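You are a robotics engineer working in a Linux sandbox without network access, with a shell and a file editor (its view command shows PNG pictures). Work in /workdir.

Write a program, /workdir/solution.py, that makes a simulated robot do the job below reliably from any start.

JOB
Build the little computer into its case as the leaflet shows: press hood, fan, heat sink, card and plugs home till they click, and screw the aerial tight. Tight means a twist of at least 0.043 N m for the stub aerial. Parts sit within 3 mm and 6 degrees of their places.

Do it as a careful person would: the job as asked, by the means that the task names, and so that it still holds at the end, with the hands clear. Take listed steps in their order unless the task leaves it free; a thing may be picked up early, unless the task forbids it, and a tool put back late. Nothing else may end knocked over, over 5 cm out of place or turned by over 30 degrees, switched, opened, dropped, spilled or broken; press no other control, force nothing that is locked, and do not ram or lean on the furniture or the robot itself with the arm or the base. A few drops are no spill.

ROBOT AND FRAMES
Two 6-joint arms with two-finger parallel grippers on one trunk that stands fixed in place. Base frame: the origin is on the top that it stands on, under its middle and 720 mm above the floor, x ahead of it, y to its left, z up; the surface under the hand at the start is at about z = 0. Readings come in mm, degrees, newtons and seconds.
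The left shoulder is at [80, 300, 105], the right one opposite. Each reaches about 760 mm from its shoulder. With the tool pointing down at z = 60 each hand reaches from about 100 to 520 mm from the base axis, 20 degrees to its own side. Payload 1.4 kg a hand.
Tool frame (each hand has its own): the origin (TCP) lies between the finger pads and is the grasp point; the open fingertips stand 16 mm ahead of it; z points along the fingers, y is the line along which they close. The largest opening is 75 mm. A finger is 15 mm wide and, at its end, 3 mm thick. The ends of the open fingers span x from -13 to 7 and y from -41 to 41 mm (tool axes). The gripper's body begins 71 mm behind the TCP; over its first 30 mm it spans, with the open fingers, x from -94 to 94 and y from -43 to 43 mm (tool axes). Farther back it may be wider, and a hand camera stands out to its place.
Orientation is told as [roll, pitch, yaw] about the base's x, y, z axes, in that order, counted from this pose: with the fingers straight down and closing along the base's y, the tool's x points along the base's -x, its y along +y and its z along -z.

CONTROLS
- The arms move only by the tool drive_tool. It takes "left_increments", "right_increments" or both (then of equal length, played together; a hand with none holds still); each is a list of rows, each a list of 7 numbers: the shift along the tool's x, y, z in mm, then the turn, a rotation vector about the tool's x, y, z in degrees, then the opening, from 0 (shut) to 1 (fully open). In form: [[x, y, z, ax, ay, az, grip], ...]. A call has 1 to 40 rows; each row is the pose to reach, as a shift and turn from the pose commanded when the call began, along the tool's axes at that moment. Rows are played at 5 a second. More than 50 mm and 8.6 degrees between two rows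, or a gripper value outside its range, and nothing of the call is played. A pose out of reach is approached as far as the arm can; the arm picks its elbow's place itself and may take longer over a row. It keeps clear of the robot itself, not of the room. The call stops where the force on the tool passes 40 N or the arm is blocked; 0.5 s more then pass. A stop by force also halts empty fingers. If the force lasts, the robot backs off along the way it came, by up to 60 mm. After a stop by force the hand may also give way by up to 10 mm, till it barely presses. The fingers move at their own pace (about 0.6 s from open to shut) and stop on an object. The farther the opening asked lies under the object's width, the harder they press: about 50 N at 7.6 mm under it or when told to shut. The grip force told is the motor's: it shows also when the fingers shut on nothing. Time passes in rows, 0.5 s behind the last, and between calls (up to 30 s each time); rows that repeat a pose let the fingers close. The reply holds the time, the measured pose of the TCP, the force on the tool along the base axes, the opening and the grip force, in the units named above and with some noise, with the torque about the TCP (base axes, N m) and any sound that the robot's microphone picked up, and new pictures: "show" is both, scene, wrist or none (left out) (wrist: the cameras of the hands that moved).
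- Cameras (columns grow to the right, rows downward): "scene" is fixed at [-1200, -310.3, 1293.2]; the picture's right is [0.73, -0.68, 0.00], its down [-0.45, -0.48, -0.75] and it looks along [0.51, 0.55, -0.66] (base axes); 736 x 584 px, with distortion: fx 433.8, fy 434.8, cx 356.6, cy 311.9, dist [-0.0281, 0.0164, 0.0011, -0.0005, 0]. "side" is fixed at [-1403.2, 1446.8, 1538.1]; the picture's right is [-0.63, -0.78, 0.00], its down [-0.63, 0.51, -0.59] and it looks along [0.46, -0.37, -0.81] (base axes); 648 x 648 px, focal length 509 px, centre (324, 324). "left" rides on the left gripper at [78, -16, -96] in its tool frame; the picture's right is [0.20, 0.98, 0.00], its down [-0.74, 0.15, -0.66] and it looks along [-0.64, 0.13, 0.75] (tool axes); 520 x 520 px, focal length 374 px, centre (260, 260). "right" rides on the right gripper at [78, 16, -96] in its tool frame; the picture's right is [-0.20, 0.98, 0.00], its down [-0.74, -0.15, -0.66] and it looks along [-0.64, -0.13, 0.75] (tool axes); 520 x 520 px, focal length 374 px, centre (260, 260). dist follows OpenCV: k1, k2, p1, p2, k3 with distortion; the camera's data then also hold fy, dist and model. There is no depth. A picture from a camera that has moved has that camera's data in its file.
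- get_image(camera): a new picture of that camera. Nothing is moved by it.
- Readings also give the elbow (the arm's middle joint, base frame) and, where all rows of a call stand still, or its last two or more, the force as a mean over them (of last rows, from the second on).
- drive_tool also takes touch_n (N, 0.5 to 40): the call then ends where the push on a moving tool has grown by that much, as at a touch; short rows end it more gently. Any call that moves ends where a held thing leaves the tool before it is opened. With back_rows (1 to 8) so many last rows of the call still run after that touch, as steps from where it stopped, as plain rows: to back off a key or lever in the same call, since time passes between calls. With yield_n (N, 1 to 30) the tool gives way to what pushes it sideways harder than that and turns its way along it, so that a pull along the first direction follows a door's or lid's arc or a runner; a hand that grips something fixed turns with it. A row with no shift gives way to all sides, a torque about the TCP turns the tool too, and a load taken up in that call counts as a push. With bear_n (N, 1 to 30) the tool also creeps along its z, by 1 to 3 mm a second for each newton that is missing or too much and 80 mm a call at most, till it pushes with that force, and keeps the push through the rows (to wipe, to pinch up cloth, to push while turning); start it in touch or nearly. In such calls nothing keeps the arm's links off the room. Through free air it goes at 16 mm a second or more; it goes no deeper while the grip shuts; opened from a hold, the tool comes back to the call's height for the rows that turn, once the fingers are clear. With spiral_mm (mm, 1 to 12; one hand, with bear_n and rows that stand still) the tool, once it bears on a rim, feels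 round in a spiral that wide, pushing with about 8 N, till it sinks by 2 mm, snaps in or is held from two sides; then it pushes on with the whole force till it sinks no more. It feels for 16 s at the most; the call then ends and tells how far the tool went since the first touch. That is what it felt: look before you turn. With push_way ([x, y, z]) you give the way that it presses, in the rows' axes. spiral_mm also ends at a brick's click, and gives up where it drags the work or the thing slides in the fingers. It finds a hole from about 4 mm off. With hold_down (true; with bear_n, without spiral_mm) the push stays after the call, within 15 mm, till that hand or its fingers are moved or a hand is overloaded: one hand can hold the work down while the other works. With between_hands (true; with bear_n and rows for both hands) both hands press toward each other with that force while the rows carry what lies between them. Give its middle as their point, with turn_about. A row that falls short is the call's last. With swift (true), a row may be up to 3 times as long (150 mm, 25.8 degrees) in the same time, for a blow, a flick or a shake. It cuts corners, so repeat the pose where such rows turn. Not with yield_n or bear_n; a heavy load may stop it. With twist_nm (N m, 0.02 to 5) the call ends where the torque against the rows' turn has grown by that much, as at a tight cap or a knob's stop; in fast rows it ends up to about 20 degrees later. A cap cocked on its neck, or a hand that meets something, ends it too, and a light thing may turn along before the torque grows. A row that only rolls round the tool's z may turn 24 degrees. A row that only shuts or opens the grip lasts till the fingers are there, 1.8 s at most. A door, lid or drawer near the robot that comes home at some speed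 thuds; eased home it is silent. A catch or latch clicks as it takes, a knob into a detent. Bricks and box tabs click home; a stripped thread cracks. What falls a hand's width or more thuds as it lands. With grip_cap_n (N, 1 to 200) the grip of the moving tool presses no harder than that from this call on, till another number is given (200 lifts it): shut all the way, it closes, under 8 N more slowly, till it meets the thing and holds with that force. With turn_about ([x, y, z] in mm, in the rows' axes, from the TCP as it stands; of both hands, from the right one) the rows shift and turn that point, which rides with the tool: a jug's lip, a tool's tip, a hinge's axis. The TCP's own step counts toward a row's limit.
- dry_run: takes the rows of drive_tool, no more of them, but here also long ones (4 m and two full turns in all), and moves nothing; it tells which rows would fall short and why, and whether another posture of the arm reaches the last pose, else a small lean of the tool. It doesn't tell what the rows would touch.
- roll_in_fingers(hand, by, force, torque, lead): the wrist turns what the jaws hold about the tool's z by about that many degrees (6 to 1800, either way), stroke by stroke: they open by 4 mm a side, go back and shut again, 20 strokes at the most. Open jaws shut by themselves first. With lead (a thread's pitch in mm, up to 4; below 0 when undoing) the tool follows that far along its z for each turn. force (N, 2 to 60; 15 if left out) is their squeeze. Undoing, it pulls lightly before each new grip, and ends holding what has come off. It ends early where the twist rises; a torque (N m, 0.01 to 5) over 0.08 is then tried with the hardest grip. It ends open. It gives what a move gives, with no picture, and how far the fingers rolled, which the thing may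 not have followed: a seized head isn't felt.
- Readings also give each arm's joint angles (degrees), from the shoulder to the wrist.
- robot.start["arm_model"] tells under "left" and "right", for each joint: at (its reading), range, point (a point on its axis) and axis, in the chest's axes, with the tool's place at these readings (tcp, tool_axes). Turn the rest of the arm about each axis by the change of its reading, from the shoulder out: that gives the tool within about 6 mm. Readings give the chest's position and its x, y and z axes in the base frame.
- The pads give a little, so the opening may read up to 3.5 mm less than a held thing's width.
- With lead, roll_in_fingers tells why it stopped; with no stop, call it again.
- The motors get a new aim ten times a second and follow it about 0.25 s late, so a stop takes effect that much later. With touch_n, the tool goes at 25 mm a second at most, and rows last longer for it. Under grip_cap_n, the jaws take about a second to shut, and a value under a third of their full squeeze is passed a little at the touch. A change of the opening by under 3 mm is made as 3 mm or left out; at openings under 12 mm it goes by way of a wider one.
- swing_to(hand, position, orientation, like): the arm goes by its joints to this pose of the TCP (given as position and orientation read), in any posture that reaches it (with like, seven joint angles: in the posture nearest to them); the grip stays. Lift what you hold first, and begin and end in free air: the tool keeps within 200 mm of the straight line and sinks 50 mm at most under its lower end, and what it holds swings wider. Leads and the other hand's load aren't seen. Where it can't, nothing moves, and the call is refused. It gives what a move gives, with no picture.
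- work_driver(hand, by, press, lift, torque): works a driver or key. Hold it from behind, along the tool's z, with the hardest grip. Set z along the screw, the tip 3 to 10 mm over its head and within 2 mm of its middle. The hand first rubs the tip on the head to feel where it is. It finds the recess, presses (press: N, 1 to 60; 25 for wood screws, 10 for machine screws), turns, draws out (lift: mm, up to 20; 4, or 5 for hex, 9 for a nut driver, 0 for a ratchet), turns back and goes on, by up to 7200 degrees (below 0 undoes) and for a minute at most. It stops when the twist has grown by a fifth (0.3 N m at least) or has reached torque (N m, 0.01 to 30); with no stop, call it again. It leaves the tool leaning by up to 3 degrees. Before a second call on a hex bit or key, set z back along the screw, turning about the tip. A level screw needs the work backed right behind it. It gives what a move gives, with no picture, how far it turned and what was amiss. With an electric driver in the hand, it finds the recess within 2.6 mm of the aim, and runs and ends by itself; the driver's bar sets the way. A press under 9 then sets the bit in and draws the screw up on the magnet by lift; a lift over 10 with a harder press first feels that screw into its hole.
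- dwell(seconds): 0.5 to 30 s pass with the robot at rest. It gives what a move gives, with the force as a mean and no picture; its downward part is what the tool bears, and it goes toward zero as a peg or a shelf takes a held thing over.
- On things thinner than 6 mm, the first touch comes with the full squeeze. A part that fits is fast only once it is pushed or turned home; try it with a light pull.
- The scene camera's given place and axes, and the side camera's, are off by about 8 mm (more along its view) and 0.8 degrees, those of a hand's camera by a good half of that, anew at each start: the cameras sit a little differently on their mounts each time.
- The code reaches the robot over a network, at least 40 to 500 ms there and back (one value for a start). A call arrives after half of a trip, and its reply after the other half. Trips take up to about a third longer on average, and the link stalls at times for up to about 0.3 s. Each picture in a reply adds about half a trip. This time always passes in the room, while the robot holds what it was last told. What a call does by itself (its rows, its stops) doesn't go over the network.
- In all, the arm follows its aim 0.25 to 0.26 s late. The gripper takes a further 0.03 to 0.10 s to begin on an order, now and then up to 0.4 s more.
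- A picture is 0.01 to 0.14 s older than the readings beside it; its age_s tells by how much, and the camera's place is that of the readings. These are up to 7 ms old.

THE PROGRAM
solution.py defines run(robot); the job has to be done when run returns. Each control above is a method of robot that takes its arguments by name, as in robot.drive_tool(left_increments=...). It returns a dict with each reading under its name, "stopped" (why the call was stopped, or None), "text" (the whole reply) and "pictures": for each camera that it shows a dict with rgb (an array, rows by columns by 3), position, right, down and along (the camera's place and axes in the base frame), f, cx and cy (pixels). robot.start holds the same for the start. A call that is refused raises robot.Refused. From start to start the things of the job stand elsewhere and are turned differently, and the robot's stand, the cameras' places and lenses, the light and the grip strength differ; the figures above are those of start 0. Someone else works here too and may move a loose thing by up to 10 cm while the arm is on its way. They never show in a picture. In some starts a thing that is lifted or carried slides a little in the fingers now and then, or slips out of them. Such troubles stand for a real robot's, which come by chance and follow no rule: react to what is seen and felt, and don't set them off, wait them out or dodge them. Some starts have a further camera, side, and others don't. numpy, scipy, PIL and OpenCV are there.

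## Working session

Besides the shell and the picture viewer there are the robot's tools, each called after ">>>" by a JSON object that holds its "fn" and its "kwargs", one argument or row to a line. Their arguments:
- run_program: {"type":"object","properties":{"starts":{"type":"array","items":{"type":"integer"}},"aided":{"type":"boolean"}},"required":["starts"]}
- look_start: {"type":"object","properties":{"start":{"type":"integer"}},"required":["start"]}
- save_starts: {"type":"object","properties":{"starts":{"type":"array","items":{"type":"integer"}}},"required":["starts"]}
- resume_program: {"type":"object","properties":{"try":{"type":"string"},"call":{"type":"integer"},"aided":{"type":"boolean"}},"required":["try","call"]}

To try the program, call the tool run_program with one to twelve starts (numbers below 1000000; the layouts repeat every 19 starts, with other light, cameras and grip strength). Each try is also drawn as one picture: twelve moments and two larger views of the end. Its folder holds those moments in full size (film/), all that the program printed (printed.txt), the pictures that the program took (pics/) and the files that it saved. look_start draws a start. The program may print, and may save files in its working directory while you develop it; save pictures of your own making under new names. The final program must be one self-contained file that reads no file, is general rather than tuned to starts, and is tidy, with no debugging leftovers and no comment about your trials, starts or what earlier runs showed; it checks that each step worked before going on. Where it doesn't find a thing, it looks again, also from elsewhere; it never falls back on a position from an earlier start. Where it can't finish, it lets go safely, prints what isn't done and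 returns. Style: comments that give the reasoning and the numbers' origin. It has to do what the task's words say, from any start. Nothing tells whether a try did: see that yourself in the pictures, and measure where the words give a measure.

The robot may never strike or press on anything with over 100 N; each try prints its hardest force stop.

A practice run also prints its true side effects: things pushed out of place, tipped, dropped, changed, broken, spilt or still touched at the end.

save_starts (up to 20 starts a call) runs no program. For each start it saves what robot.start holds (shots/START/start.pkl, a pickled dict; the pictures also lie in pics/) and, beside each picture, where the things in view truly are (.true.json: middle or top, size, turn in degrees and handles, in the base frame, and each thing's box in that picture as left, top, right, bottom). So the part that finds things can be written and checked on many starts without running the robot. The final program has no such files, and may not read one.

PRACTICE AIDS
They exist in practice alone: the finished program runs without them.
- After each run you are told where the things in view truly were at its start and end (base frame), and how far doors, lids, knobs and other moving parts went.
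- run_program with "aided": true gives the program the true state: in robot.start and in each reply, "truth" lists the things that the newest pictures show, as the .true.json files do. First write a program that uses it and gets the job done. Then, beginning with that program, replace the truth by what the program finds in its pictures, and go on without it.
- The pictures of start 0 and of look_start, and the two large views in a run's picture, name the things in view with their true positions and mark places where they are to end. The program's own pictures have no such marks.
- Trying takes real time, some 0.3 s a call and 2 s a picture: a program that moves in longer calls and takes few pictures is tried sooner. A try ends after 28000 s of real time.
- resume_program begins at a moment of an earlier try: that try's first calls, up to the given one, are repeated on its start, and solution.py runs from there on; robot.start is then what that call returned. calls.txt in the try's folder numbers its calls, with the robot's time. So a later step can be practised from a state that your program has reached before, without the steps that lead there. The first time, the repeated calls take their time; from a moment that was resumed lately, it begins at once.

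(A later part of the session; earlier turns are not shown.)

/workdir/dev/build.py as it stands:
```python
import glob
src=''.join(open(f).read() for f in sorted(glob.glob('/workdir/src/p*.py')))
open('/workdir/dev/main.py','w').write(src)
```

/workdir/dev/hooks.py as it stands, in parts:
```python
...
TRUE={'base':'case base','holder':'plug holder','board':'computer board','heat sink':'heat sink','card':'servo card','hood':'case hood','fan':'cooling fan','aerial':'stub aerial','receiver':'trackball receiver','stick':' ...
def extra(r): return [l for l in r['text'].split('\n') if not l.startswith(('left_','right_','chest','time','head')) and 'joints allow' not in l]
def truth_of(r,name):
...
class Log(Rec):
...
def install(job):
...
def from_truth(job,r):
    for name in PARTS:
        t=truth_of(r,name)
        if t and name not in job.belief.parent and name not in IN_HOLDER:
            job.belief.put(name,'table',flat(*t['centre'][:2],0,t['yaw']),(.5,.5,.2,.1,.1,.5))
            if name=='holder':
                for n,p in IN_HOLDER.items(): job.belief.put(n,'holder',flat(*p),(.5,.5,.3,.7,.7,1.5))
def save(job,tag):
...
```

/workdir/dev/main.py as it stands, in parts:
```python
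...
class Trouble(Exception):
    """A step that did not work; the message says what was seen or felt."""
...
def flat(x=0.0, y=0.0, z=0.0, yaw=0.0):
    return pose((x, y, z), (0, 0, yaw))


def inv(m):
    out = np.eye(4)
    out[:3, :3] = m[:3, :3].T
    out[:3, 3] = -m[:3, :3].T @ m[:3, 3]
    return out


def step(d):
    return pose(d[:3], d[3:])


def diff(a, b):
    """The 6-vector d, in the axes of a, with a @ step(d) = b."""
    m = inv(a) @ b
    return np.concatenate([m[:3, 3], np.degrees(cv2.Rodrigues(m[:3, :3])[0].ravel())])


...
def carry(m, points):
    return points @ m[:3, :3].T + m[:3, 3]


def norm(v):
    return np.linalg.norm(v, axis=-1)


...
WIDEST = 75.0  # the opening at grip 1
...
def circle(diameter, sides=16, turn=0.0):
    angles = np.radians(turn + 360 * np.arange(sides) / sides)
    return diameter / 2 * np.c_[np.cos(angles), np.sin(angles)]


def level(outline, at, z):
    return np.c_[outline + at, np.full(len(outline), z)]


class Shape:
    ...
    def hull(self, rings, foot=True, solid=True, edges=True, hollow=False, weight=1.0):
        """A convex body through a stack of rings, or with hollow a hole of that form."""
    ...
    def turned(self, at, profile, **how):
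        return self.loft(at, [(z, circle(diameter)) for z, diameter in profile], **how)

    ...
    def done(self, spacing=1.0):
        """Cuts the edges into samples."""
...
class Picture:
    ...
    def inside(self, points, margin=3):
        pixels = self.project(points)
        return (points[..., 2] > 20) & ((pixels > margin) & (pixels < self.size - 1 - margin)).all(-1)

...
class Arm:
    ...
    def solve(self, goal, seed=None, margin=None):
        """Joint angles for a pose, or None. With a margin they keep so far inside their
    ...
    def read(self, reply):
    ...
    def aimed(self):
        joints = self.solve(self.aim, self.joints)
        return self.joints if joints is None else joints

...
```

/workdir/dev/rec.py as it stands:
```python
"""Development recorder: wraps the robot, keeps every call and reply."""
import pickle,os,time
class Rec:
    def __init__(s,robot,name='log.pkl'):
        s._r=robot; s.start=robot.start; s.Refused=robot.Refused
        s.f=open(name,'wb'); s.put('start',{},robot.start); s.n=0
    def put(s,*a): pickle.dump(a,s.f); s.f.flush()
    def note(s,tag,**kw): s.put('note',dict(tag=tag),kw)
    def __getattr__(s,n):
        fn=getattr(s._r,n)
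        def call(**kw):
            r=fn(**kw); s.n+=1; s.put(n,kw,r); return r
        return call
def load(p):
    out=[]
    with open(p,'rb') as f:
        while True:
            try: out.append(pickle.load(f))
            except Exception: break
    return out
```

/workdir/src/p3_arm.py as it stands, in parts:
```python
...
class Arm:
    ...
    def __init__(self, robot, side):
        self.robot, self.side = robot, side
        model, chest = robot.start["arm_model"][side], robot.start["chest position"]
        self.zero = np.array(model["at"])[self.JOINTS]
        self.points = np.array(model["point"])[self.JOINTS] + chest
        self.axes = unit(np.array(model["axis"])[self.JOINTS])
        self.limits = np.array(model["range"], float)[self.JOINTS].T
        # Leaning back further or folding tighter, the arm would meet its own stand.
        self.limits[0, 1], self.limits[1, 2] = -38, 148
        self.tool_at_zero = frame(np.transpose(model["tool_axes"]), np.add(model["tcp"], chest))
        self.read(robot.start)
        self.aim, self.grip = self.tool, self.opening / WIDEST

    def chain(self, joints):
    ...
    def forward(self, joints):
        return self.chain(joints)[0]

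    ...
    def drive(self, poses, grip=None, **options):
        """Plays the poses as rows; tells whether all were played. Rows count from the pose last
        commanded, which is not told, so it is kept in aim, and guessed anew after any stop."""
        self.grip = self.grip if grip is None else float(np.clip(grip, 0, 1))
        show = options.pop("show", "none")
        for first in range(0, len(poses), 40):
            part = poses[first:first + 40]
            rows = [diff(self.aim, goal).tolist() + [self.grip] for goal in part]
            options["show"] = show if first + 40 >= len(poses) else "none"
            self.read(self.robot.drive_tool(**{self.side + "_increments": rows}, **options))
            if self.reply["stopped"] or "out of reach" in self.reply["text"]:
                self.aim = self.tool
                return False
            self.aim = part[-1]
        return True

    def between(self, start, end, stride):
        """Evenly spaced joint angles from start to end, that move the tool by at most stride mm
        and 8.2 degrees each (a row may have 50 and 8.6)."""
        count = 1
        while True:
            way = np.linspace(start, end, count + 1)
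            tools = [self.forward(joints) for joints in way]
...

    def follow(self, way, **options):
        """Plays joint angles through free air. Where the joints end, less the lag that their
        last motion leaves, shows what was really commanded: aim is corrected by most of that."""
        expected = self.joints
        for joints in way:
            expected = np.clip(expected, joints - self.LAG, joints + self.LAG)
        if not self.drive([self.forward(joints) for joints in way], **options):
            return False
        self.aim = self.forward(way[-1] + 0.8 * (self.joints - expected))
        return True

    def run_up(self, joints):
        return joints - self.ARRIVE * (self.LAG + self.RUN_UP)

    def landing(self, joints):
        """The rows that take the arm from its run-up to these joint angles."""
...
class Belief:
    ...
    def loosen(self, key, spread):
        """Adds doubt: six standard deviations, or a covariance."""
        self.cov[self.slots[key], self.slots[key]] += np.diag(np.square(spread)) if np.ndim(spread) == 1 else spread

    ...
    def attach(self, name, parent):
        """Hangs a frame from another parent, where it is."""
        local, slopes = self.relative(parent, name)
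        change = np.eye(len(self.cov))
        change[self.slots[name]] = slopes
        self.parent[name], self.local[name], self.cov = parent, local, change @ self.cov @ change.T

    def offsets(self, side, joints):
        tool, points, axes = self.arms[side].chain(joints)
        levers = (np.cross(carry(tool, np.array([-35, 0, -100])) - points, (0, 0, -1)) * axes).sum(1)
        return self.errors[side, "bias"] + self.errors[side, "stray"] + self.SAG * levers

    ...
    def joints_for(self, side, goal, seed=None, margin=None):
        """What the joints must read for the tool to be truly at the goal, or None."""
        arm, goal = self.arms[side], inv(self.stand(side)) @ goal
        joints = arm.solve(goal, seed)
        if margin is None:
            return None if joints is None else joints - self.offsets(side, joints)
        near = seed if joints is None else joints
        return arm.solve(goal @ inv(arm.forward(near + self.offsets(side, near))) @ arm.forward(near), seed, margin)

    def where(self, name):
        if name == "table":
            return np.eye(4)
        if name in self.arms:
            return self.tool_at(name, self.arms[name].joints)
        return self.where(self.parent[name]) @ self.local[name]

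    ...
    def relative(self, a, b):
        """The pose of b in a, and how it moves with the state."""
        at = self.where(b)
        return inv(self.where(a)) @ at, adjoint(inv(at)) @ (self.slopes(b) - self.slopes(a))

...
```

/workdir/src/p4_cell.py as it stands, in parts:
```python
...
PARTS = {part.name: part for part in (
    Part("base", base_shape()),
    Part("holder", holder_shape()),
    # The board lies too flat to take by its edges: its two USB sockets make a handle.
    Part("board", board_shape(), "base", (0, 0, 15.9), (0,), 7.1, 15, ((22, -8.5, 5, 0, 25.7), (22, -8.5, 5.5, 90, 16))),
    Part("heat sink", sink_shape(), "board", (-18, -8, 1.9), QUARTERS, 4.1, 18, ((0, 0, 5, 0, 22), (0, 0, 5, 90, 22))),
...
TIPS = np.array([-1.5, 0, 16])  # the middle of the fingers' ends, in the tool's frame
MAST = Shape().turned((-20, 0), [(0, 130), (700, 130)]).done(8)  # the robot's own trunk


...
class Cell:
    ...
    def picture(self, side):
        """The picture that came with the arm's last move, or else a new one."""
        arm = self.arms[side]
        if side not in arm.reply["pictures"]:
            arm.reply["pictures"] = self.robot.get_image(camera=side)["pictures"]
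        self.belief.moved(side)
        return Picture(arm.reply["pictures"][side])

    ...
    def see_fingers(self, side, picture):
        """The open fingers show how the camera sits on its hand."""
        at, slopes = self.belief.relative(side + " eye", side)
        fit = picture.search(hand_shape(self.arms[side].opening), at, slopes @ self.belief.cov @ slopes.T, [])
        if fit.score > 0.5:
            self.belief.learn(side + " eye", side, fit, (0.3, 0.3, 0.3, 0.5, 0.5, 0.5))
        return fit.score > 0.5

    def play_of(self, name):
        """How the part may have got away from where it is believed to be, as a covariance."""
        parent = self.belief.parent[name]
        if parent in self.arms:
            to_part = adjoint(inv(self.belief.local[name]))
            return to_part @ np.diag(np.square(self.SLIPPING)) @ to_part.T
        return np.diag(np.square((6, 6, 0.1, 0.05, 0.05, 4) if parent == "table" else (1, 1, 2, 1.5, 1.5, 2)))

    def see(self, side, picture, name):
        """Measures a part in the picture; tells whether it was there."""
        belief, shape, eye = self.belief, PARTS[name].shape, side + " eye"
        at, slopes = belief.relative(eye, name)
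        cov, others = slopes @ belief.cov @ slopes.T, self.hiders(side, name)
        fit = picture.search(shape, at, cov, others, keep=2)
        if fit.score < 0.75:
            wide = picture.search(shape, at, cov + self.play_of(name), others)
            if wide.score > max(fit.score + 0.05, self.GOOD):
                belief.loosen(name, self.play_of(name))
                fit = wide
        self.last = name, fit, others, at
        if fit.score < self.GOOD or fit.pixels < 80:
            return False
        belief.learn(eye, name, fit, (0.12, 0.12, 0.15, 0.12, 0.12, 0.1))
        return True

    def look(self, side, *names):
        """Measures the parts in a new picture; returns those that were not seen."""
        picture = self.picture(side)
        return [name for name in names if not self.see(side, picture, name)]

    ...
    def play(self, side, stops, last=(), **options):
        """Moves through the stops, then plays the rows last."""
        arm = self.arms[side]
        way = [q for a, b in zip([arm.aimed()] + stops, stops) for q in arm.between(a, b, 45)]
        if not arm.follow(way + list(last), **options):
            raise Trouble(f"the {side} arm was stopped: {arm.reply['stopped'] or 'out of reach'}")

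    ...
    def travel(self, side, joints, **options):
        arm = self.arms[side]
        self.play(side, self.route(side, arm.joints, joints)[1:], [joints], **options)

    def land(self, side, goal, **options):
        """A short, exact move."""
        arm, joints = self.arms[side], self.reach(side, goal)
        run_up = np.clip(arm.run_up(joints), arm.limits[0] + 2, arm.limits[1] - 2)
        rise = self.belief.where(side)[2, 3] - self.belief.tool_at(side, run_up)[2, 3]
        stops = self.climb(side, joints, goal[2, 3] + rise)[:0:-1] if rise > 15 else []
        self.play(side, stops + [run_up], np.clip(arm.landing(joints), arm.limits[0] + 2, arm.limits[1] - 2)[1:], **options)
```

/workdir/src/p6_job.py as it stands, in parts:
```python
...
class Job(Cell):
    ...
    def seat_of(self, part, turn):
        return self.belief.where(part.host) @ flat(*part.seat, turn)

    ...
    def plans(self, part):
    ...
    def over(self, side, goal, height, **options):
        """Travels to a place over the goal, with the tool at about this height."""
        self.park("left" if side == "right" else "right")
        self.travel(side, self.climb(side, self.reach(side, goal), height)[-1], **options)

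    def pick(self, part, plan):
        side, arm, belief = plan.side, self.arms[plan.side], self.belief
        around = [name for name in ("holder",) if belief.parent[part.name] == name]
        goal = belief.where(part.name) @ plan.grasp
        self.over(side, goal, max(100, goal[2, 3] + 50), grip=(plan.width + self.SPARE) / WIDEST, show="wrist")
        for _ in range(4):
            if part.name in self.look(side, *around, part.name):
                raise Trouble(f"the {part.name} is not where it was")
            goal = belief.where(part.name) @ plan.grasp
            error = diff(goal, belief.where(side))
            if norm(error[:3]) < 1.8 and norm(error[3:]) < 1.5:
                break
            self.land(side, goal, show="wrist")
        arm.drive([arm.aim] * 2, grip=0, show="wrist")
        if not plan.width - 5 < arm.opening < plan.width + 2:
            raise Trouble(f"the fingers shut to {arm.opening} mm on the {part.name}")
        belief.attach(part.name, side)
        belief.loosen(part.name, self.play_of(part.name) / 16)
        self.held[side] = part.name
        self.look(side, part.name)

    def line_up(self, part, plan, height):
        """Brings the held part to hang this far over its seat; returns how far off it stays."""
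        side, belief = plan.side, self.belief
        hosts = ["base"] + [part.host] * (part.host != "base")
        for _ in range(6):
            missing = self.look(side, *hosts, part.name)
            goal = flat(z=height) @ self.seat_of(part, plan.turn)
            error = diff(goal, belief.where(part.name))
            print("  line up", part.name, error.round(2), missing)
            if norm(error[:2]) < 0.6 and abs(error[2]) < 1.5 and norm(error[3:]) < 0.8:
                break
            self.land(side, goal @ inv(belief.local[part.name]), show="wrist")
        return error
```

View /tmp/a.png

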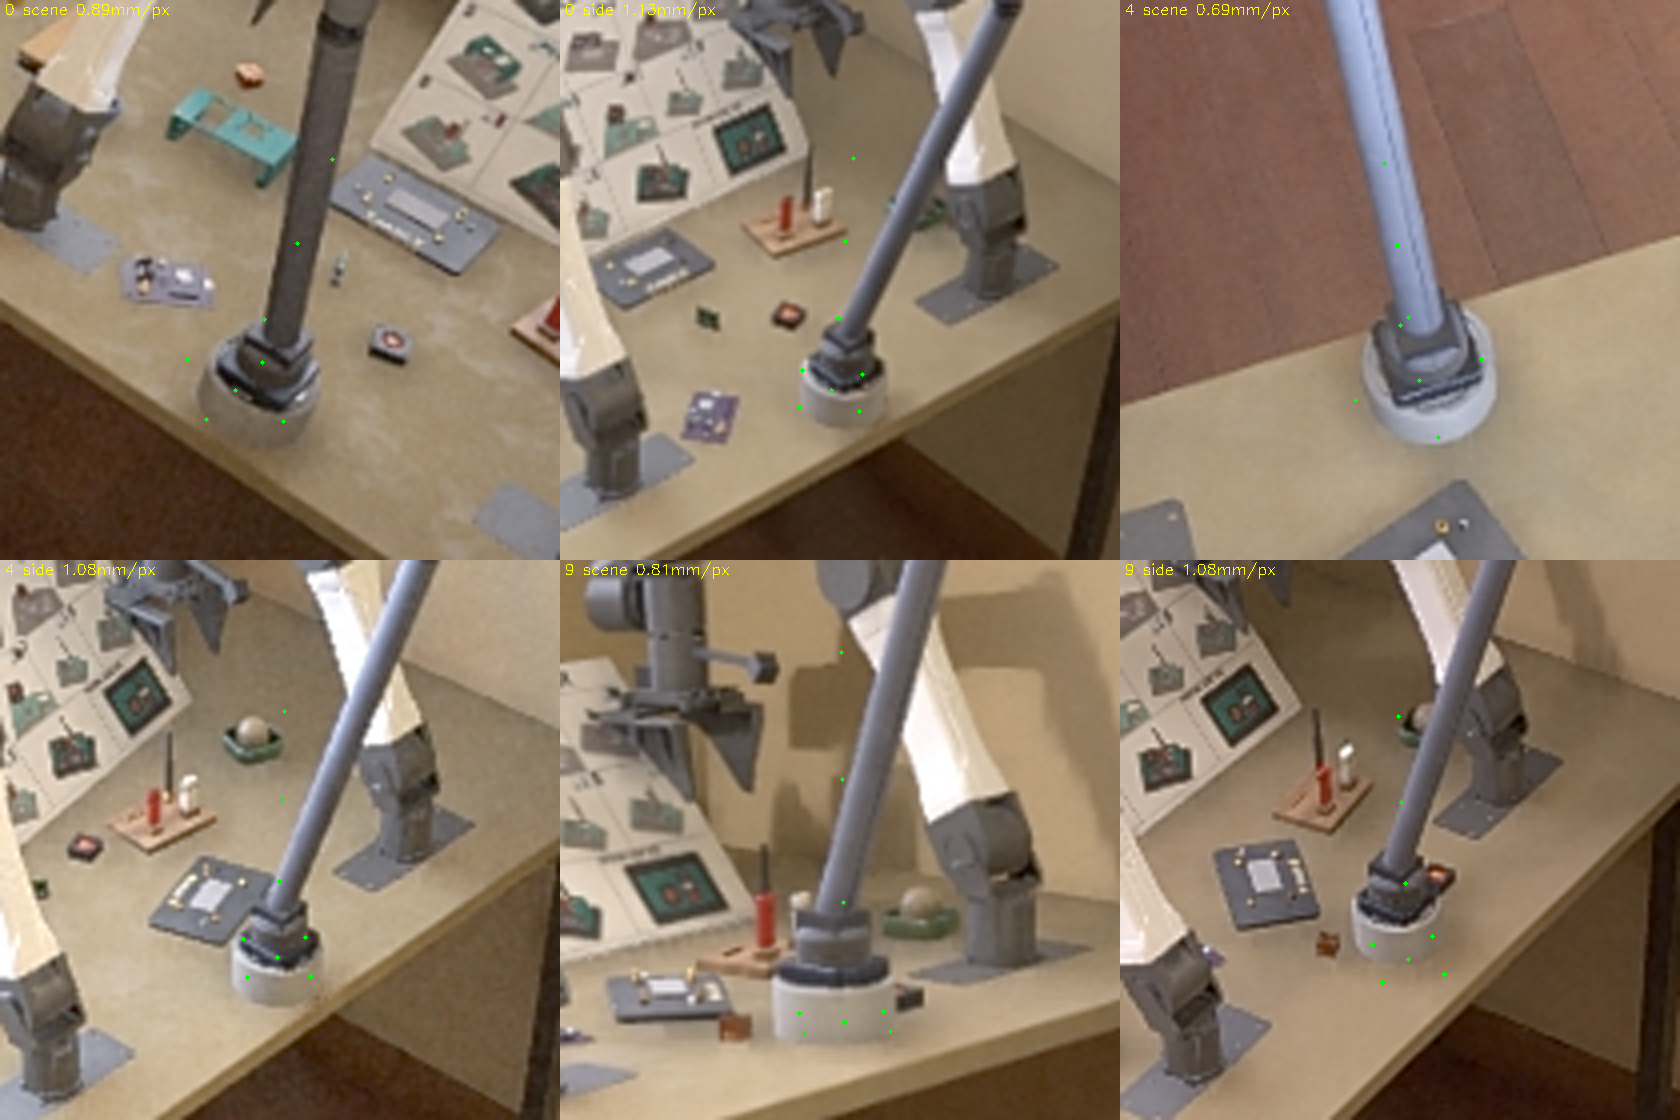

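```bash
cd /workdir/dev; cat > lag.py <<'EOF'
import sys; from viz import *; from rec import load
class R: pass
for run in sys.argv[1:]:
    L=load(f'/workdir/runs/{run}/log.pkl'); r=R(); r.start=L[0][2]; arms={s:Arm(r,s) for s in('left','right')}; n=0
    print(run)
    for name,kw,rep in L[1:]:
        if name=='note': continue
        n+=1
        if name!='drive_tool': continue
        for s,a in arms.items():
            rows=kw.get(s+'_increments')
            if not rows: continue
            prev=a.aim@step(np.array(rows[-3][:6])) if len(rows)>2 else a.aim
            a.aim=a.aim@step(np.array(rows[-1][:6])); a.read(rep)
            if rep['stopped']: a.aim=a.tool
            qa=a.aimed(); qp=a.solve(prev,a.joints)
            land=qp is not None and np.abs(qa-qp-0.4*a.ARRIVE*a.RUN_UP).max()<.3
            if land: print(' ',n,s,'q',a.joints.round(0),'lag-LAG',(qa-a.joints)*a.ARRIVE-a.LAG,'op',a.opening)
EOF
python lag.py 008_start6 008_start9 008_start13 008_start15 008_start2
```

```text
008_start6
  12 left q [ 38.  -8. 136.  50.  90. -34.] lag-LAG [ 0.02 -0.52  0.22  0.34 -0.15  0.03] op 30.1
  15 left q [ 47.  21.  98.  59.  90. -39.] lag-LAG [-0.04  0.22 -0.66 -0.37 -0.2  -0.12] op 15.0
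  16 left q [ 47.  21.  96.  60.  90. -39.] lag-LAG [ 0.09  0.08 -0.02  0.03 -0.23  0.3 ] op 15.0
  17 left q [ 47.  21.  97.  60.  90. -39.] lag-LAG [ 0.05  0.14 -0.43 -0.14 -0.16  0.03] op 15.0
  18 left q [ 47.  21.  97.  60.  90. -39.] lag-LAG [ 0.08  0.51 -1.05 -0.64 -0.17 -0.09] op 15.0
  19 left q [ 47.  22.  97.  60.  90. -39.] lag-LAG [-0.    0.33 -0.82 -0.54 -0.22  0.01] op 15.0
  20 left q [ 47.  22.  97.  59.  90. -39.] lag-LAG [-0.17  0.76  0.47  0.66 -0.26 -0.09] op 15.0
008_start9
  12 left q [ 34. -10. 139.  52.  91.  24.] lag-LAG [ 0.09 -0.52  0.09  0.23 -0.07 -0.05] op 30.1
  13 left q [ 34. -11. 139.  52.  91.  25.] lag-LAG [ 0.08 -0.5   0.    0.01  0.11 -0.12] op 30.1
  16 left q [ 74.  20.  97.  61.  91. -56.] lag-LAG [ 0.18 -0.14  0.2   0.21  0.11  0.09] op 15.2
  17 left q [ 75.  20.  97.  61.  91. -56.] lag-LAG [-0.09  0.3  -0.21 -0.03 -0.19 -0.1 ] op 15.2
  18 left q [ 75.  21.  98.  60.  91. -56.] lag-LAG [-0.02  0.85  0.79  0.93  0.01 -0.39] op 15.2
008_start13
  12 left q [ 87. -15. 143.  55.  90. -59.] lag-LAG [ 0.05 -0.46  0.05  0.13  0.11  0.1 ] op 29.9
  13 left q [ 87. -16. 142.  55.  90. -59.] lag-LAG [-0.07 -0.48  0.16  0.33  0.01 -0.1 ] op 29.9
  16 left q [ 38.  10. 112.  59.  90.  34.] lag-LAG [-0.21 -0.05 -0.06 -0.07 -0.14 -0.18] op 15.1
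  17 left q [ 38.  11. 112.  60.  90.  33.] lag-LAG [-0.18 -0.08 -0.06 -0.13  0.   -0.32] op 15.1
  18 left q [ 38.  11. 112.  60.  90.  33.] lag-LAG [-0.1  -0.05 -0.22 -0.18 -0.07  0.1 ] op 15.1
  19 left q [ 38.  11. 112.  60.  90.  33.] lag-LAG [-0.21 -0.1  -0.19 -0.08 -0.02 -0.31] op 15.1
  20 left q [ 38.  11. 111.  60.  90.  33.] lag-LAG [-0.22  0.02 -0.17 -0.18 -0.01 -0.06] op 15.1
  21 left q [ 38.  11. 112.  60.  90.  33.] lag-LAG [-0.24  0.1  -0.29 -0.21 -0.09 -0.4 ] op 15.1
  22 left q [ 38.  11. 112.  59.  90.  32.] lag-LAG [ 0.07  0.8   0.88  0.95 -0.03  0.17] op 15.1
008_start15
  12 right q [ 79.  -6. 134.  51.  88.  38.] lag-LAG [0.28 0.74 0.49 1.3  0.31 0.21] op 40.2
  13 right q [ 80.  -6. 134.  51.  88.  39.] lag-LAG [0.04 1.   1.11 2.21 0.11 0.09] op 40.2
  14 right q [ 79.  -6. 134.  51.  88.  38.] lag-LAG [0.36 1.39 1.68 3.12 0.49 0.58] op 40.2
  15 right q [ 79.  -6. 134.  51.  88.  39.] lag-LAG [0.26 1.89 2.19 4.02 0.36 0.37] op 40.2
  18 right q [ 11.   3. 120.  55.  89. -66.] lag-LAG [-0.14 -0.06  0.05  0.33 -0.04 -0.24] op 24.6
  19 right q [ 10.   3. 119.  56.  88. -66.] lag-LAG [-0.05 -0.3   0.04  0.09  0.13  0.07] op 24.6
  20 right q [ 10.   3. 119.  57.  88. -66.] lag-LAG [ 0.01 -0.17 -0.19  0.1   0.02 -0.03] op 24.6
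  21 right q [ 10.   3. 119.  57.  88. -66.] lag-LAG [ 0.06 -0.17  0.02  0.24  0.02 -0.04] op 24.6
  22 right q [ 11.   3. 119.  55.  89. -66.] lag-LAG [-0.25  0.6   0.9   0.93 -0.49 -0.35] op 24.6
008_start2
  12 left q [ 56.  -8. 133.  53.  90. -16.] lag-LAG [-0.44  1.44  1.72  2.07 -0.52 -0.33] op 39.9
  13 left q [ 56.  -8. 134.  53.  89. -15.] lag-LAG [-0.6   2.19  2.96  3.69 -1.62 -0.53] op 39.9
  14 left q [ 56.  -8. 134.  53.  89. -15.] lag-LAG [-0.41  3.41  3.77  5.25 -2.55 -0.41] op 39.5
```

```bash
cd /workdir/dev; cat > lag.py <<'EOF'
import sys; from viz import *; from rec import load
class R: pass
for run in sys.argv[1:]:
    L=load(f'/workdir/runs/{run}/log.pkl'); r=R(); r.start=L[0][2]; arms={s:Arm(r,s) for s in('left','right')}; n=0
    print(run)
    for name,kw,rep in L[1:]:
        if name=='note': continue
        n+=1
        if name!='drive_tool': continue
        for s,a in arms.items():
            rows=kw.get(s+'_increments')
            if not rows: continue
            first=a.solve(a.aim@step(np.array(rows[0][:6])),a.joints)
            a.aim=a.aim@step(np.array(rows[-1][:6])); a.read(rep)
            if rep['stopped']: a.aim=a.tool
            qa=a.aimed()
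            if n>10: print(' ',n,len(rows),'aim',qa,'q',a.joints,'aim xyz',a.aim[:3,3].round(1),'tool',a.tool[:3,3],'F',rep[s+'_ft_force'])
EOF
python lag.py 008_start6 008_start13
```

```text
008_start6
  11 12 aim [ 39.01 -14.55 122.46  70.27  90.48 -34.61] q [ 38.3  -13.99 121.92  70.98  89.99 -34.09] aim xyz [214.  209.2 101.2] tool [213.4 210.2 101.9] F [3.1, -1.6, 1.6]
  12 9 aim [ 38.72  -7.39 137.16  49.53  90.17 -33.44] q [ 38.32  -7.81 136.19  50.45  89.57 -34.07] aim xyz [215.2 207.3  15.5] tool [217.3 205.5  20.3] F [1.4, 1.2, 2.7]
  13 2 aim [ 38.72  -7.39 137.16  49.53  90.17 -33.44] q [ 38.52  -7.87 136.29  50.33  89.88 -33.88] aim xyz [215.2 207.3  15.5] tool [217.4 205.6  20.2] F [0.1, 0.3, 3.4]
  14 12 aim [ 46.52  18.53  88.3   70.55  88.96 -38.74] q [ 46.31  18.09  87.16  71.45  89.32 -38.13] aim xyz [306.6  75.5  99.8] tool [308.6  76.2 107.2] F [0.7, 0.8, 1.1]
  15 8 aim [ 46.95  22.09  97.97  59.15  90.75 -38.3 ] q [ 46.61  20.92  97.88  59.37  90.2  -38.78] aim xyz [307.   78.7  38.5] tool [308.1  78.5  45. ] F [1.3, 1.2, 1.6]
  16 6 aim [ 47.16  22.5   97.21  59.86  90.4  -38.2 ] q [ 46.69  21.46  96.48  60.47  89.88 -39.1 ] aim xyz [305.8  76.6  39.3] tool [308.9  75.9  47.7] F [0.1, 0.1, 1.2]
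  17 6 aim [ 47.24  22.57  97.45  59.78  90.29 -37.94] q [ 46.82  21.48  97.12  60.22  89.7  -38.58] aim xyz [304.3  76.8  37.9] tool [306.   76.7  45. ] F [-0.2, 0.8, 1.9]
  18 6 aim [ 47.22  22.64  97.19  59.91  90.31 -38.11] q [ 46.76  21.19  97.5   59.86  89.73 -38.62] aim xyz [305.1  76.4  38.5] tool [306.2  77.1  45. ] F [-0.9, 0.9, 1.2]
  19 6 aim [ 47.24  22.95  96.64  60.34  90.3  -38.22] q [ 46.86  21.67  96.71  60.38  89.77 -38.83] aim xyz [305.7  75.7  39.1] tool [307.1  75.7  45.6] F [0.1, 1.7, 1.5]
  20 6 aim [ 47.18  23.5   98.21  58.24  90.25 -38.2 ] q [ 46.97  21.78  96.98  59.49  89.76 -38.71] aim xyz [305.4  76.2  29.2] tool [308.   73.6  43.5] F [1.4, -0.9, 7.1]
  21 2 aim [ 47.18  23.5   98.21  58.24  90.25 -38.2 ] q [ 46.89  21.67  96.99  59.67  89.82 -38.7 ] aim xyz [305.4  76.2  29.2] tool [308.   74.6  44.2] F [0.5, -0.5, -0.1]
  22 2 aim [ 46.68  20.45  89.41  68.99  89.57 -38.83] q [ 46.79  21.59  90.25  67.2   89.74 -38.8 ] aim xyz [308.2  75.3  84.4] tool [310.1  72.9  74.1] F [0.5, -0.7, -2.3]
008_start13
  11 21 aim [ 89.85 -21.48 128.29  76.38  90.91 -57.23] q [ 89.65 -20.84 127.54  76.96  90.45 -56.37] aim xyz [ 99.8 162.1  99.2] tool [ 98.6 162.  100.8] F [0.6, -2.8, 1.9]
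  12 9 aim [ 87.36 -15.01 143.57  54.65  90.58 -58.46] q [ 86.93 -15.5  142.76  55.36  89.72 -59.16] aim xyz [105.6 157.9  15.9] tool [104.6 155.1  19.6] F [-0.1, -0.7, 3.0]
  13 6 aim [ 87.08 -15.17 143.13  54.46  90.87 -58.11] q [ 86.77 -15.64 142.22  55.37  90.11 -58.62] aim xyz [107.2 154.6  17.9] tool [106.1 152.2  22.1] F [1.4, 0.5, 2.3]
  14 2 aim [ 87.08 -15.17 143.13  54.46  90.87 -58.11] q [ 86.75 -15.72 142.29  55.28  90.16 -58.63] aim xyz [107.2 154.6  17.9] tool [106.3 152.2  22. ] F [1.4, -0.8, 4.9]
  15 26 aim [ 37.96   7.39 102.67  71.36  89.97  33.24] q [ 38.23   6.79 101.81  72.21  89.96  32.83] aim xyz [251.5 119.8  99.8] tool [251.  118.9 106.1] F [-0.4, -0.6, 1.4]
  16 8 aim [ 38.52  11.23 112.43  58.95  90.92  33.96] q [ 38.35  10.33 111.74  59.46  90.31  33.54] aim xyz [250.6 120.2  39.3] tool [252.2 118.   46.1] F [1.2, 0.3, 1.9]
  17 6 aim [ 38.31  11.52 112.25  59.43  90.82  33.57] q [ 38.11  10.65 111.56  59.88  90.07  33.29] aim xyz [250.1 121.8  39.2] tool [251.7 119.1  45.8] F [0.6, -0.2, 2.6]
  18 6 aim [ 38.25  11.53 112.21  59.56  90.89  33.35] q [ 37.97  10.63 111.68  59.97  90.21  32.65] aim xyz [250.1 122.5  39.3] tool [251.6 121.   45.5] F [0.3, 0.1, 2.5]
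  19 6 aim [ 38.29  11.58 112.07  59.62  90.86  33.59] q [ 38.12  10.73 111.51  60.12  90.13  33.3 ] aim xyz [250.3 121.8  39.6] tool [251.1 119.7  45.8] F [0.6, 1.0, 1.1]
  20 6 aim [ 38.23  11.52 112.07  59.57  90.89  33.3 ] q [ 38.07  10.55 111.49  59.96  90.14  32.76] aim xyz [250.8 122.1  39.9] tool [252.1 119.7  46.5] F [0.7, 0.5, 2.3]
  21 6 aim [ 38.2   11.61 112.1   59.62  90.9   33.44] q [ 38.06  10.56 111.64  59.99  90.24  33.24] aim xyz [250.5 122.4  39.4] tool [251.5 120.2  45.9] F [0.9, 0.9, 2.3]
  22 6 aim [ 38.19  12.4  113.57  57.38  90.83  33.21] q [ 37.75  10.66 111.94  58.9   90.12  32.44] aim xyz [250.4 122.6  29.4] tool [254.5 119.9  43.7] F [2.0, 0.4, 9.2]
  23 2 aim [ 38.19  12.4  113.57  57.38  90.83  33.21] q [ 37.81  10.84 112.23  58.59  90.36  32.8 ] aim xyz [250.4 122.6  29.4] tool [254.3 120.3  41.6] F [0.0, 1.6, 7.5]
  24 2 aim [ 37.77   8.98 104.86  68.37  90.36  32.83] q [ 37.68   9.78 106.05  66.    90.26  32.66] aim xyz [254.1 120.6  82.8] tool [257.  118.7  73.3] F [-0.2, 0.1, -1.5]
```

```bash
cd /workdir; python - <<'EOF'
import re
def sub(f,a,b,c=1):
    s=open(f).read(); assert a in s,(f,a); open(f,'w').write(s.replace(a,b,c))
f='src/p3_arm.py'
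sub(f,'''        self.aim, self.grip = self.tool, self.opening / WIDEST
''','''        self.aim, self.doubt, self.grip = self.tool, 1.0, self.opening / WIDEST
''')
sub(f,'''            if self.reply["stopped"] or "out of reach" in self.reply["text"]:
                self.aim = self.tool
                return False
            self.aim = part[-1]
        return True
''','''            self.aim = part[-1]
            if self.reply["stopped"] or "out of reach" in self.reply["text"]:
                self.lose_aim()
                return False
        return True

    def lose_aim(self, ahead=0):
        self.aim, self.doubt = self.forward(self.joints + ahead * self.ARRIVE * self.LAG), 1.0
''')
sub(f,'''        """Plays joint angles through free air. Where the joints end, less the lag that their
        last motion leaves, shows what was really commanded: aim is corrected by most of that."""
        expected = self.joints
        for joints in way:
            expected = np.clip(expected, joints - self.LAG, joints + self.LAG)
        if not self.drive([self.forward(joints) for joints in way], **options):
            return False
        self.aim = self.forward(way[-1] + 0.8 * (self.joints - expected))
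        return True
''','''        """Plays joint angles through free air. Where the joints end, less the lag that their
        last motion leaves, shows what was really commanded. That is averaged into aim: each
        ending scatters by 0.15 degrees, and the lag changes by 0.3 over 30 degrees of travel."""
        expected = self.joints
        for joints in way:
            expected = np.clip(expected, joints - self.LAG, joints + self.LAG)
        doubt = self.doubt + min(norm(way[-1] - self.joints) / 100, 0.4) ** 2 + 0.003
        if not self.drive([self.forward(joints) for joints in way], **options):
            return False
        gain = doubt / (doubt + (0.15 if exact else 0.3) ** 2)
        self.surprise = self.joints - expected
        self.aim, self.doubt = self.forward(way[-1] + gain * (self.joints - expected)), doubt * (1 - gain)
        return True
''')
sub(f,'def follow(self, way, **options):','def follow(self, way, exact=False, **options):')
sub(f,'return None if joints is None else joints - self.offsets(side, joints)','return None if joints is None else joints - self.offsets(side, joints - self.offsets(side, joints))')
f='src/p4_cell.py'
sub(f,'''MAST = Shape().turned((-20, 0), [(0, 130), (700, 130)]).done(8)  # the robot's own trunk
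''','''# The robot's own mast: a round foot, a block, and a pole that leans back.
MAST = (Shape().turned((0, 0), [(0, 104), (60, 104)]).turned((0, 0), [(60, 80), (100, 80)])
        .hull([level(circle(46), (-2, 0), 100), level(circle(46), (-90, 0), 600)]).done(6))
''')
sub(f,'''arm.limits[1] - 2)[1:], **options)
''','''arm.limits[1] - 2)[1:], exact=True, **options)

    def glide(self, side, goal, stride=12, **options):
        """A straight move at close quarters. Each joint is aimed ahead by its lag from the first
        row on, so that all of them start together. Tells whether it went all the way."""
        arm, start = self.arms[side], self.belief.where(side)
        shift, way = diff(start, goal), [arm.joints]
        for part in np.linspace(0, 1, int(np.ceil(max(norm(shift[:3]) / stride, norm(shift[3:]) / 4, 1))) + 1)[1:]:
            joints = self.belief.joints_for(side, start @ step(part * shift), way[-1], margin=2)
            way.append(way[-1] if joints is None else joints)
        rows = [b + arm.LAG * np.clip((b - a) * len(way) / 0.4, -1, 1) for a, b in zip(way, way[1:])]
        first = arm.between(arm.aimed(), rows[0], 45)[:-1]
        return arm.follow(first + rows + rows[-1:], **options)
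''')
sub(f,'''        at, slopes = belief.relative(eye, name)
        cov, others''','''        if belief.parent[name] in self.arms:
            belief.loosen(name, self.play_of(name) / 200)  # it creeps in the soft pads
        at, slopes = belief.relative(eye, name)
        cov, others''')
s=open('src/p6_job.py').read()
i=s.index('    def pick(')
s=s[:i]+'''    def pick(self, part, plan):
        side, arm, belief = plan.side, self.arms[plan.side], self.belief
        around = [name for name in ("holder",) if belief.parent[part.name] == name]
        goal = belief.where(part.name) @ plan.grasp
        # The fingers line up just over the part's top, where a landing's swing touches nothing.
        rise = carry(belief.where(part.name), part.shape.sparse)[:, 2].max() + 6 - carry(goal, TIPS)[2]
        self.over(side, goal, max(100, goal[2, 3] + rise + 15), grip=(plan.width + self.SPARE) / WIDEST, show="wrist")
        for _ in range(5):
            if part.name in self.look(side, *around, part.name):
                raise Trouble(f"the {part.name} is not where it was")
            goal = belief.where(part.name) @ plan.grasp
            error = diff(flat(z=rise) @ goal, belief.where(side))
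            print("  hover", error.round(2), arm.surprise.round(2))
            if norm(error[:2]) < 1.6 and abs(error[2]) < 3 and norm(error[3:]) < 1.5:
                break
            self.land(side, flat(z=rise) @ goal, show="wrist")
        self.glide(side, goal, show="wrist")
        self.look(side, *around, part.name)
        print("  down", diff(belief.where(part.name) @ plan.grasp, belief.where(side)).round(2), arm.surprise.round(2), arm.reply[side + "_ft_force"])
        arm.drive([arm.aim] * 2, grip=0, show="wrist")
        if not plan.width - 5 < arm.opening < plan.width + 2:
            raise Trouble(f"the fingers shut to {arm.opening} mm on the {part.name}")
        belief.attach(part.name, side)
        belief.loosen(part.name, self.play_of(part.name) / 9)
        self.held[side] = part.name
        self.look(side, part.name)
        self.glide(side, flat(z=25) @ belief.where(side), show="wrist")
        self.look(side, part.name)
        print("  lifted", arm.opening, diff(inv(plan.grasp), belief.local[part.name]).round(2), arm.surprise.round(2))

    def hosts(self, part):
        return ["base"] + [part.host] * (part.host != "base")

    def offset(self, part, plan):
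        """Looks how far the part is from its seat, in the seat's axes."""
        missing = self.look(plan.side, *self.hosts(part), part.name)
        error = diff(self.seat_of(part, plan.turn), self.belief.where(part.name))
        arm = self.arms[plan.side]
        print("  offset", part.name, error.round(2), missing, arm.surprise.round(2), arm.reply[plan.side + "_ft_force"], arm.reply["time_s"])
        return error

    def line_up(self, part, plan, height):
        """Brings the held part to hang this far over its seat."""
        for i in range(8):
            error = self.offset(part, plan)
            if norm(error[:2]) < 0.55 + 0.05 * i and abs(error[2] - height) < 2 and norm(error[3:]) < 0.9 + 0.05 * i:
                break
            self.land(plan.side, flat(z=height) @ self.seat_of(part, plan.turn) @ inv(self.belief.local[part.name]), show="wrist")

    def press(self, side, force, rows, **options):
        arm = self.arms[side]
        arm.drive([arm.aim] * rows, bear_n=force, push_way=(-self.belief.where(side)[2, :3]).tolist(), show="wrist", **options)
        arm.lose_aim(1)
        self.belief.loosen("base", (0.3, 0.3, 0.02, 0.02, 0.02, 0.2))
        if self.held[side]:
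            self.belief.loosen(self.held[side], self.play_of(self.held[side]) / 16)

    def release(self, part, plan):
        side, arm, belief = plan.side, self.arms[plan.side], self.belief
        arm.drive([arm.aim] * 2, grip=(plan.width + 6) / WIDEST)
        belief.attach(part.name, part.host)
        belief.loosen(part.name, self.play_of(part.name) / 4)
        self.held[side] = None
        top = carry(belief.where(part.name), part.shape.sparse)[:, 2].max()
        self.glide(side, flat(z=top + 20 - carry(belief.where(side), TIPS)[2]) @ belief.where(side), show="wrist")

    def insert(self, part, plan):
        side = plan.side
        self.over(side, self.seat_of(part, plan.turn) @ plan.grasp, 100, show="wrist")
        if part.shaft > part.lead + 8:
            self.line_up(part, plan, part.shaft + 6) if False else None
        for attempt in range(3):
            self.line_up(part, plan, part.lead + 3.5)
            self.press(side, 4, 8)
            if self.offset(part, plan)[2] < part.lead - 1.5:
                return True
            self.glide(side, flat(z=6) @ self.belief.where(side), show="wrist")
        return False
'''
open('src/p6_job.py','w').write(s)
sub('src/p3_arm.py','self.aim, self.doubt, self.grip = self.tool, 1.0, self.opening / WIDEST','self.aim, self.doubt, self.grip = self.tool, 1.0, self.opening / WIDEST\n        self.surprise = np.zeros(6)')
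f='dev/hooks.py'
sub(f,'''TRUE={''','''REAL=sys.stdout
def quiet(): sys.stdout=open('verbose.txt','w',buffering=1)
def say(*a): print(*a); print(*a,file=REAL,flush=True)
TRUE={''')
sub(f,"and 'joints allow' not in l]","and 'joints allow' not in l and 'mean force' not in l]")
EOF
cat >> dev/hooks.py <<'EOF'
def aided_survey(job):
    robot=job.robot
    from_truth(job,robot.start)
    for side in job.arms: job.see_fingers(side,job.picture(side))
    for side in job.arms: job.play(side,[job.PARKED])
    for side in job.arms:
        for j1 in (-45,0,45):
            q=np.array([j1,-20,105,75,55,90.]); job.play(side,[q],[q],grip=0,show='wrist'); robot.note('survey',side=side)
            from_truth(job,robot.last); pic=job.picture(side)
            eye=inv(job.belief.where(side+' eye'))
            names=[n for n in('base','hood','board','holder','fan','heat sink','card') if n in job.belief.parent and pic.inside(carry(eye@job.belief.where(n),PARTS[n].shape.sparse)).mean()>.6]
            job.look(side,*names)
        job.play(side,[job.PARKED])
EOF
cd dev; python build.py; cd ..; cat > solution.py <<'EOF'
import sys; sys.path.insert(0,'/workdir/dev')
from hooks import *
def run(robot):
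    quiet(); robot=Log(robot); job=Job(robot); install(job); B=job.belief
    aided_survey(job); save(job,'survey')
    for name in ('board','heat sink','card','hood','fan','aerial'):
        part=PARTS[name]; plans=job.plans(part); print('PART',name,[(p.side,p.width,p.turn,round(float(p.merit),1)) for p in plans[:4]])
        if not plans: say('no plan',name); return
        plan=plans[0]; job.plan=plan
        try:
            job.pick(part,plan); save(job,name[:4]+'_picked')
            ok=job.insert(part,plan); save(job,name[:4]+'_in')
            if name=='aerial': say('aerial',job.offset(part,plan)); return
            if name!='board':
                for f in (12,20,28):
                    job.press(plan.side,f,8); e=job.offset(part,plan)
                    if 'click' in robot.last['text']: break
                say(name,'force',f,'click' in robot.last['text'],end='') if 0 else None
            job.release(part,plan); e=job.offset(part,plan); say(name,ok,e.round(1),f if name!='board' else ''); save(job,name[:4]+'_done')
            if e[2]>2.5: return
        except Trouble as t:
            say('trouble',name,t); return
EOF
```

```text
(no output)
```

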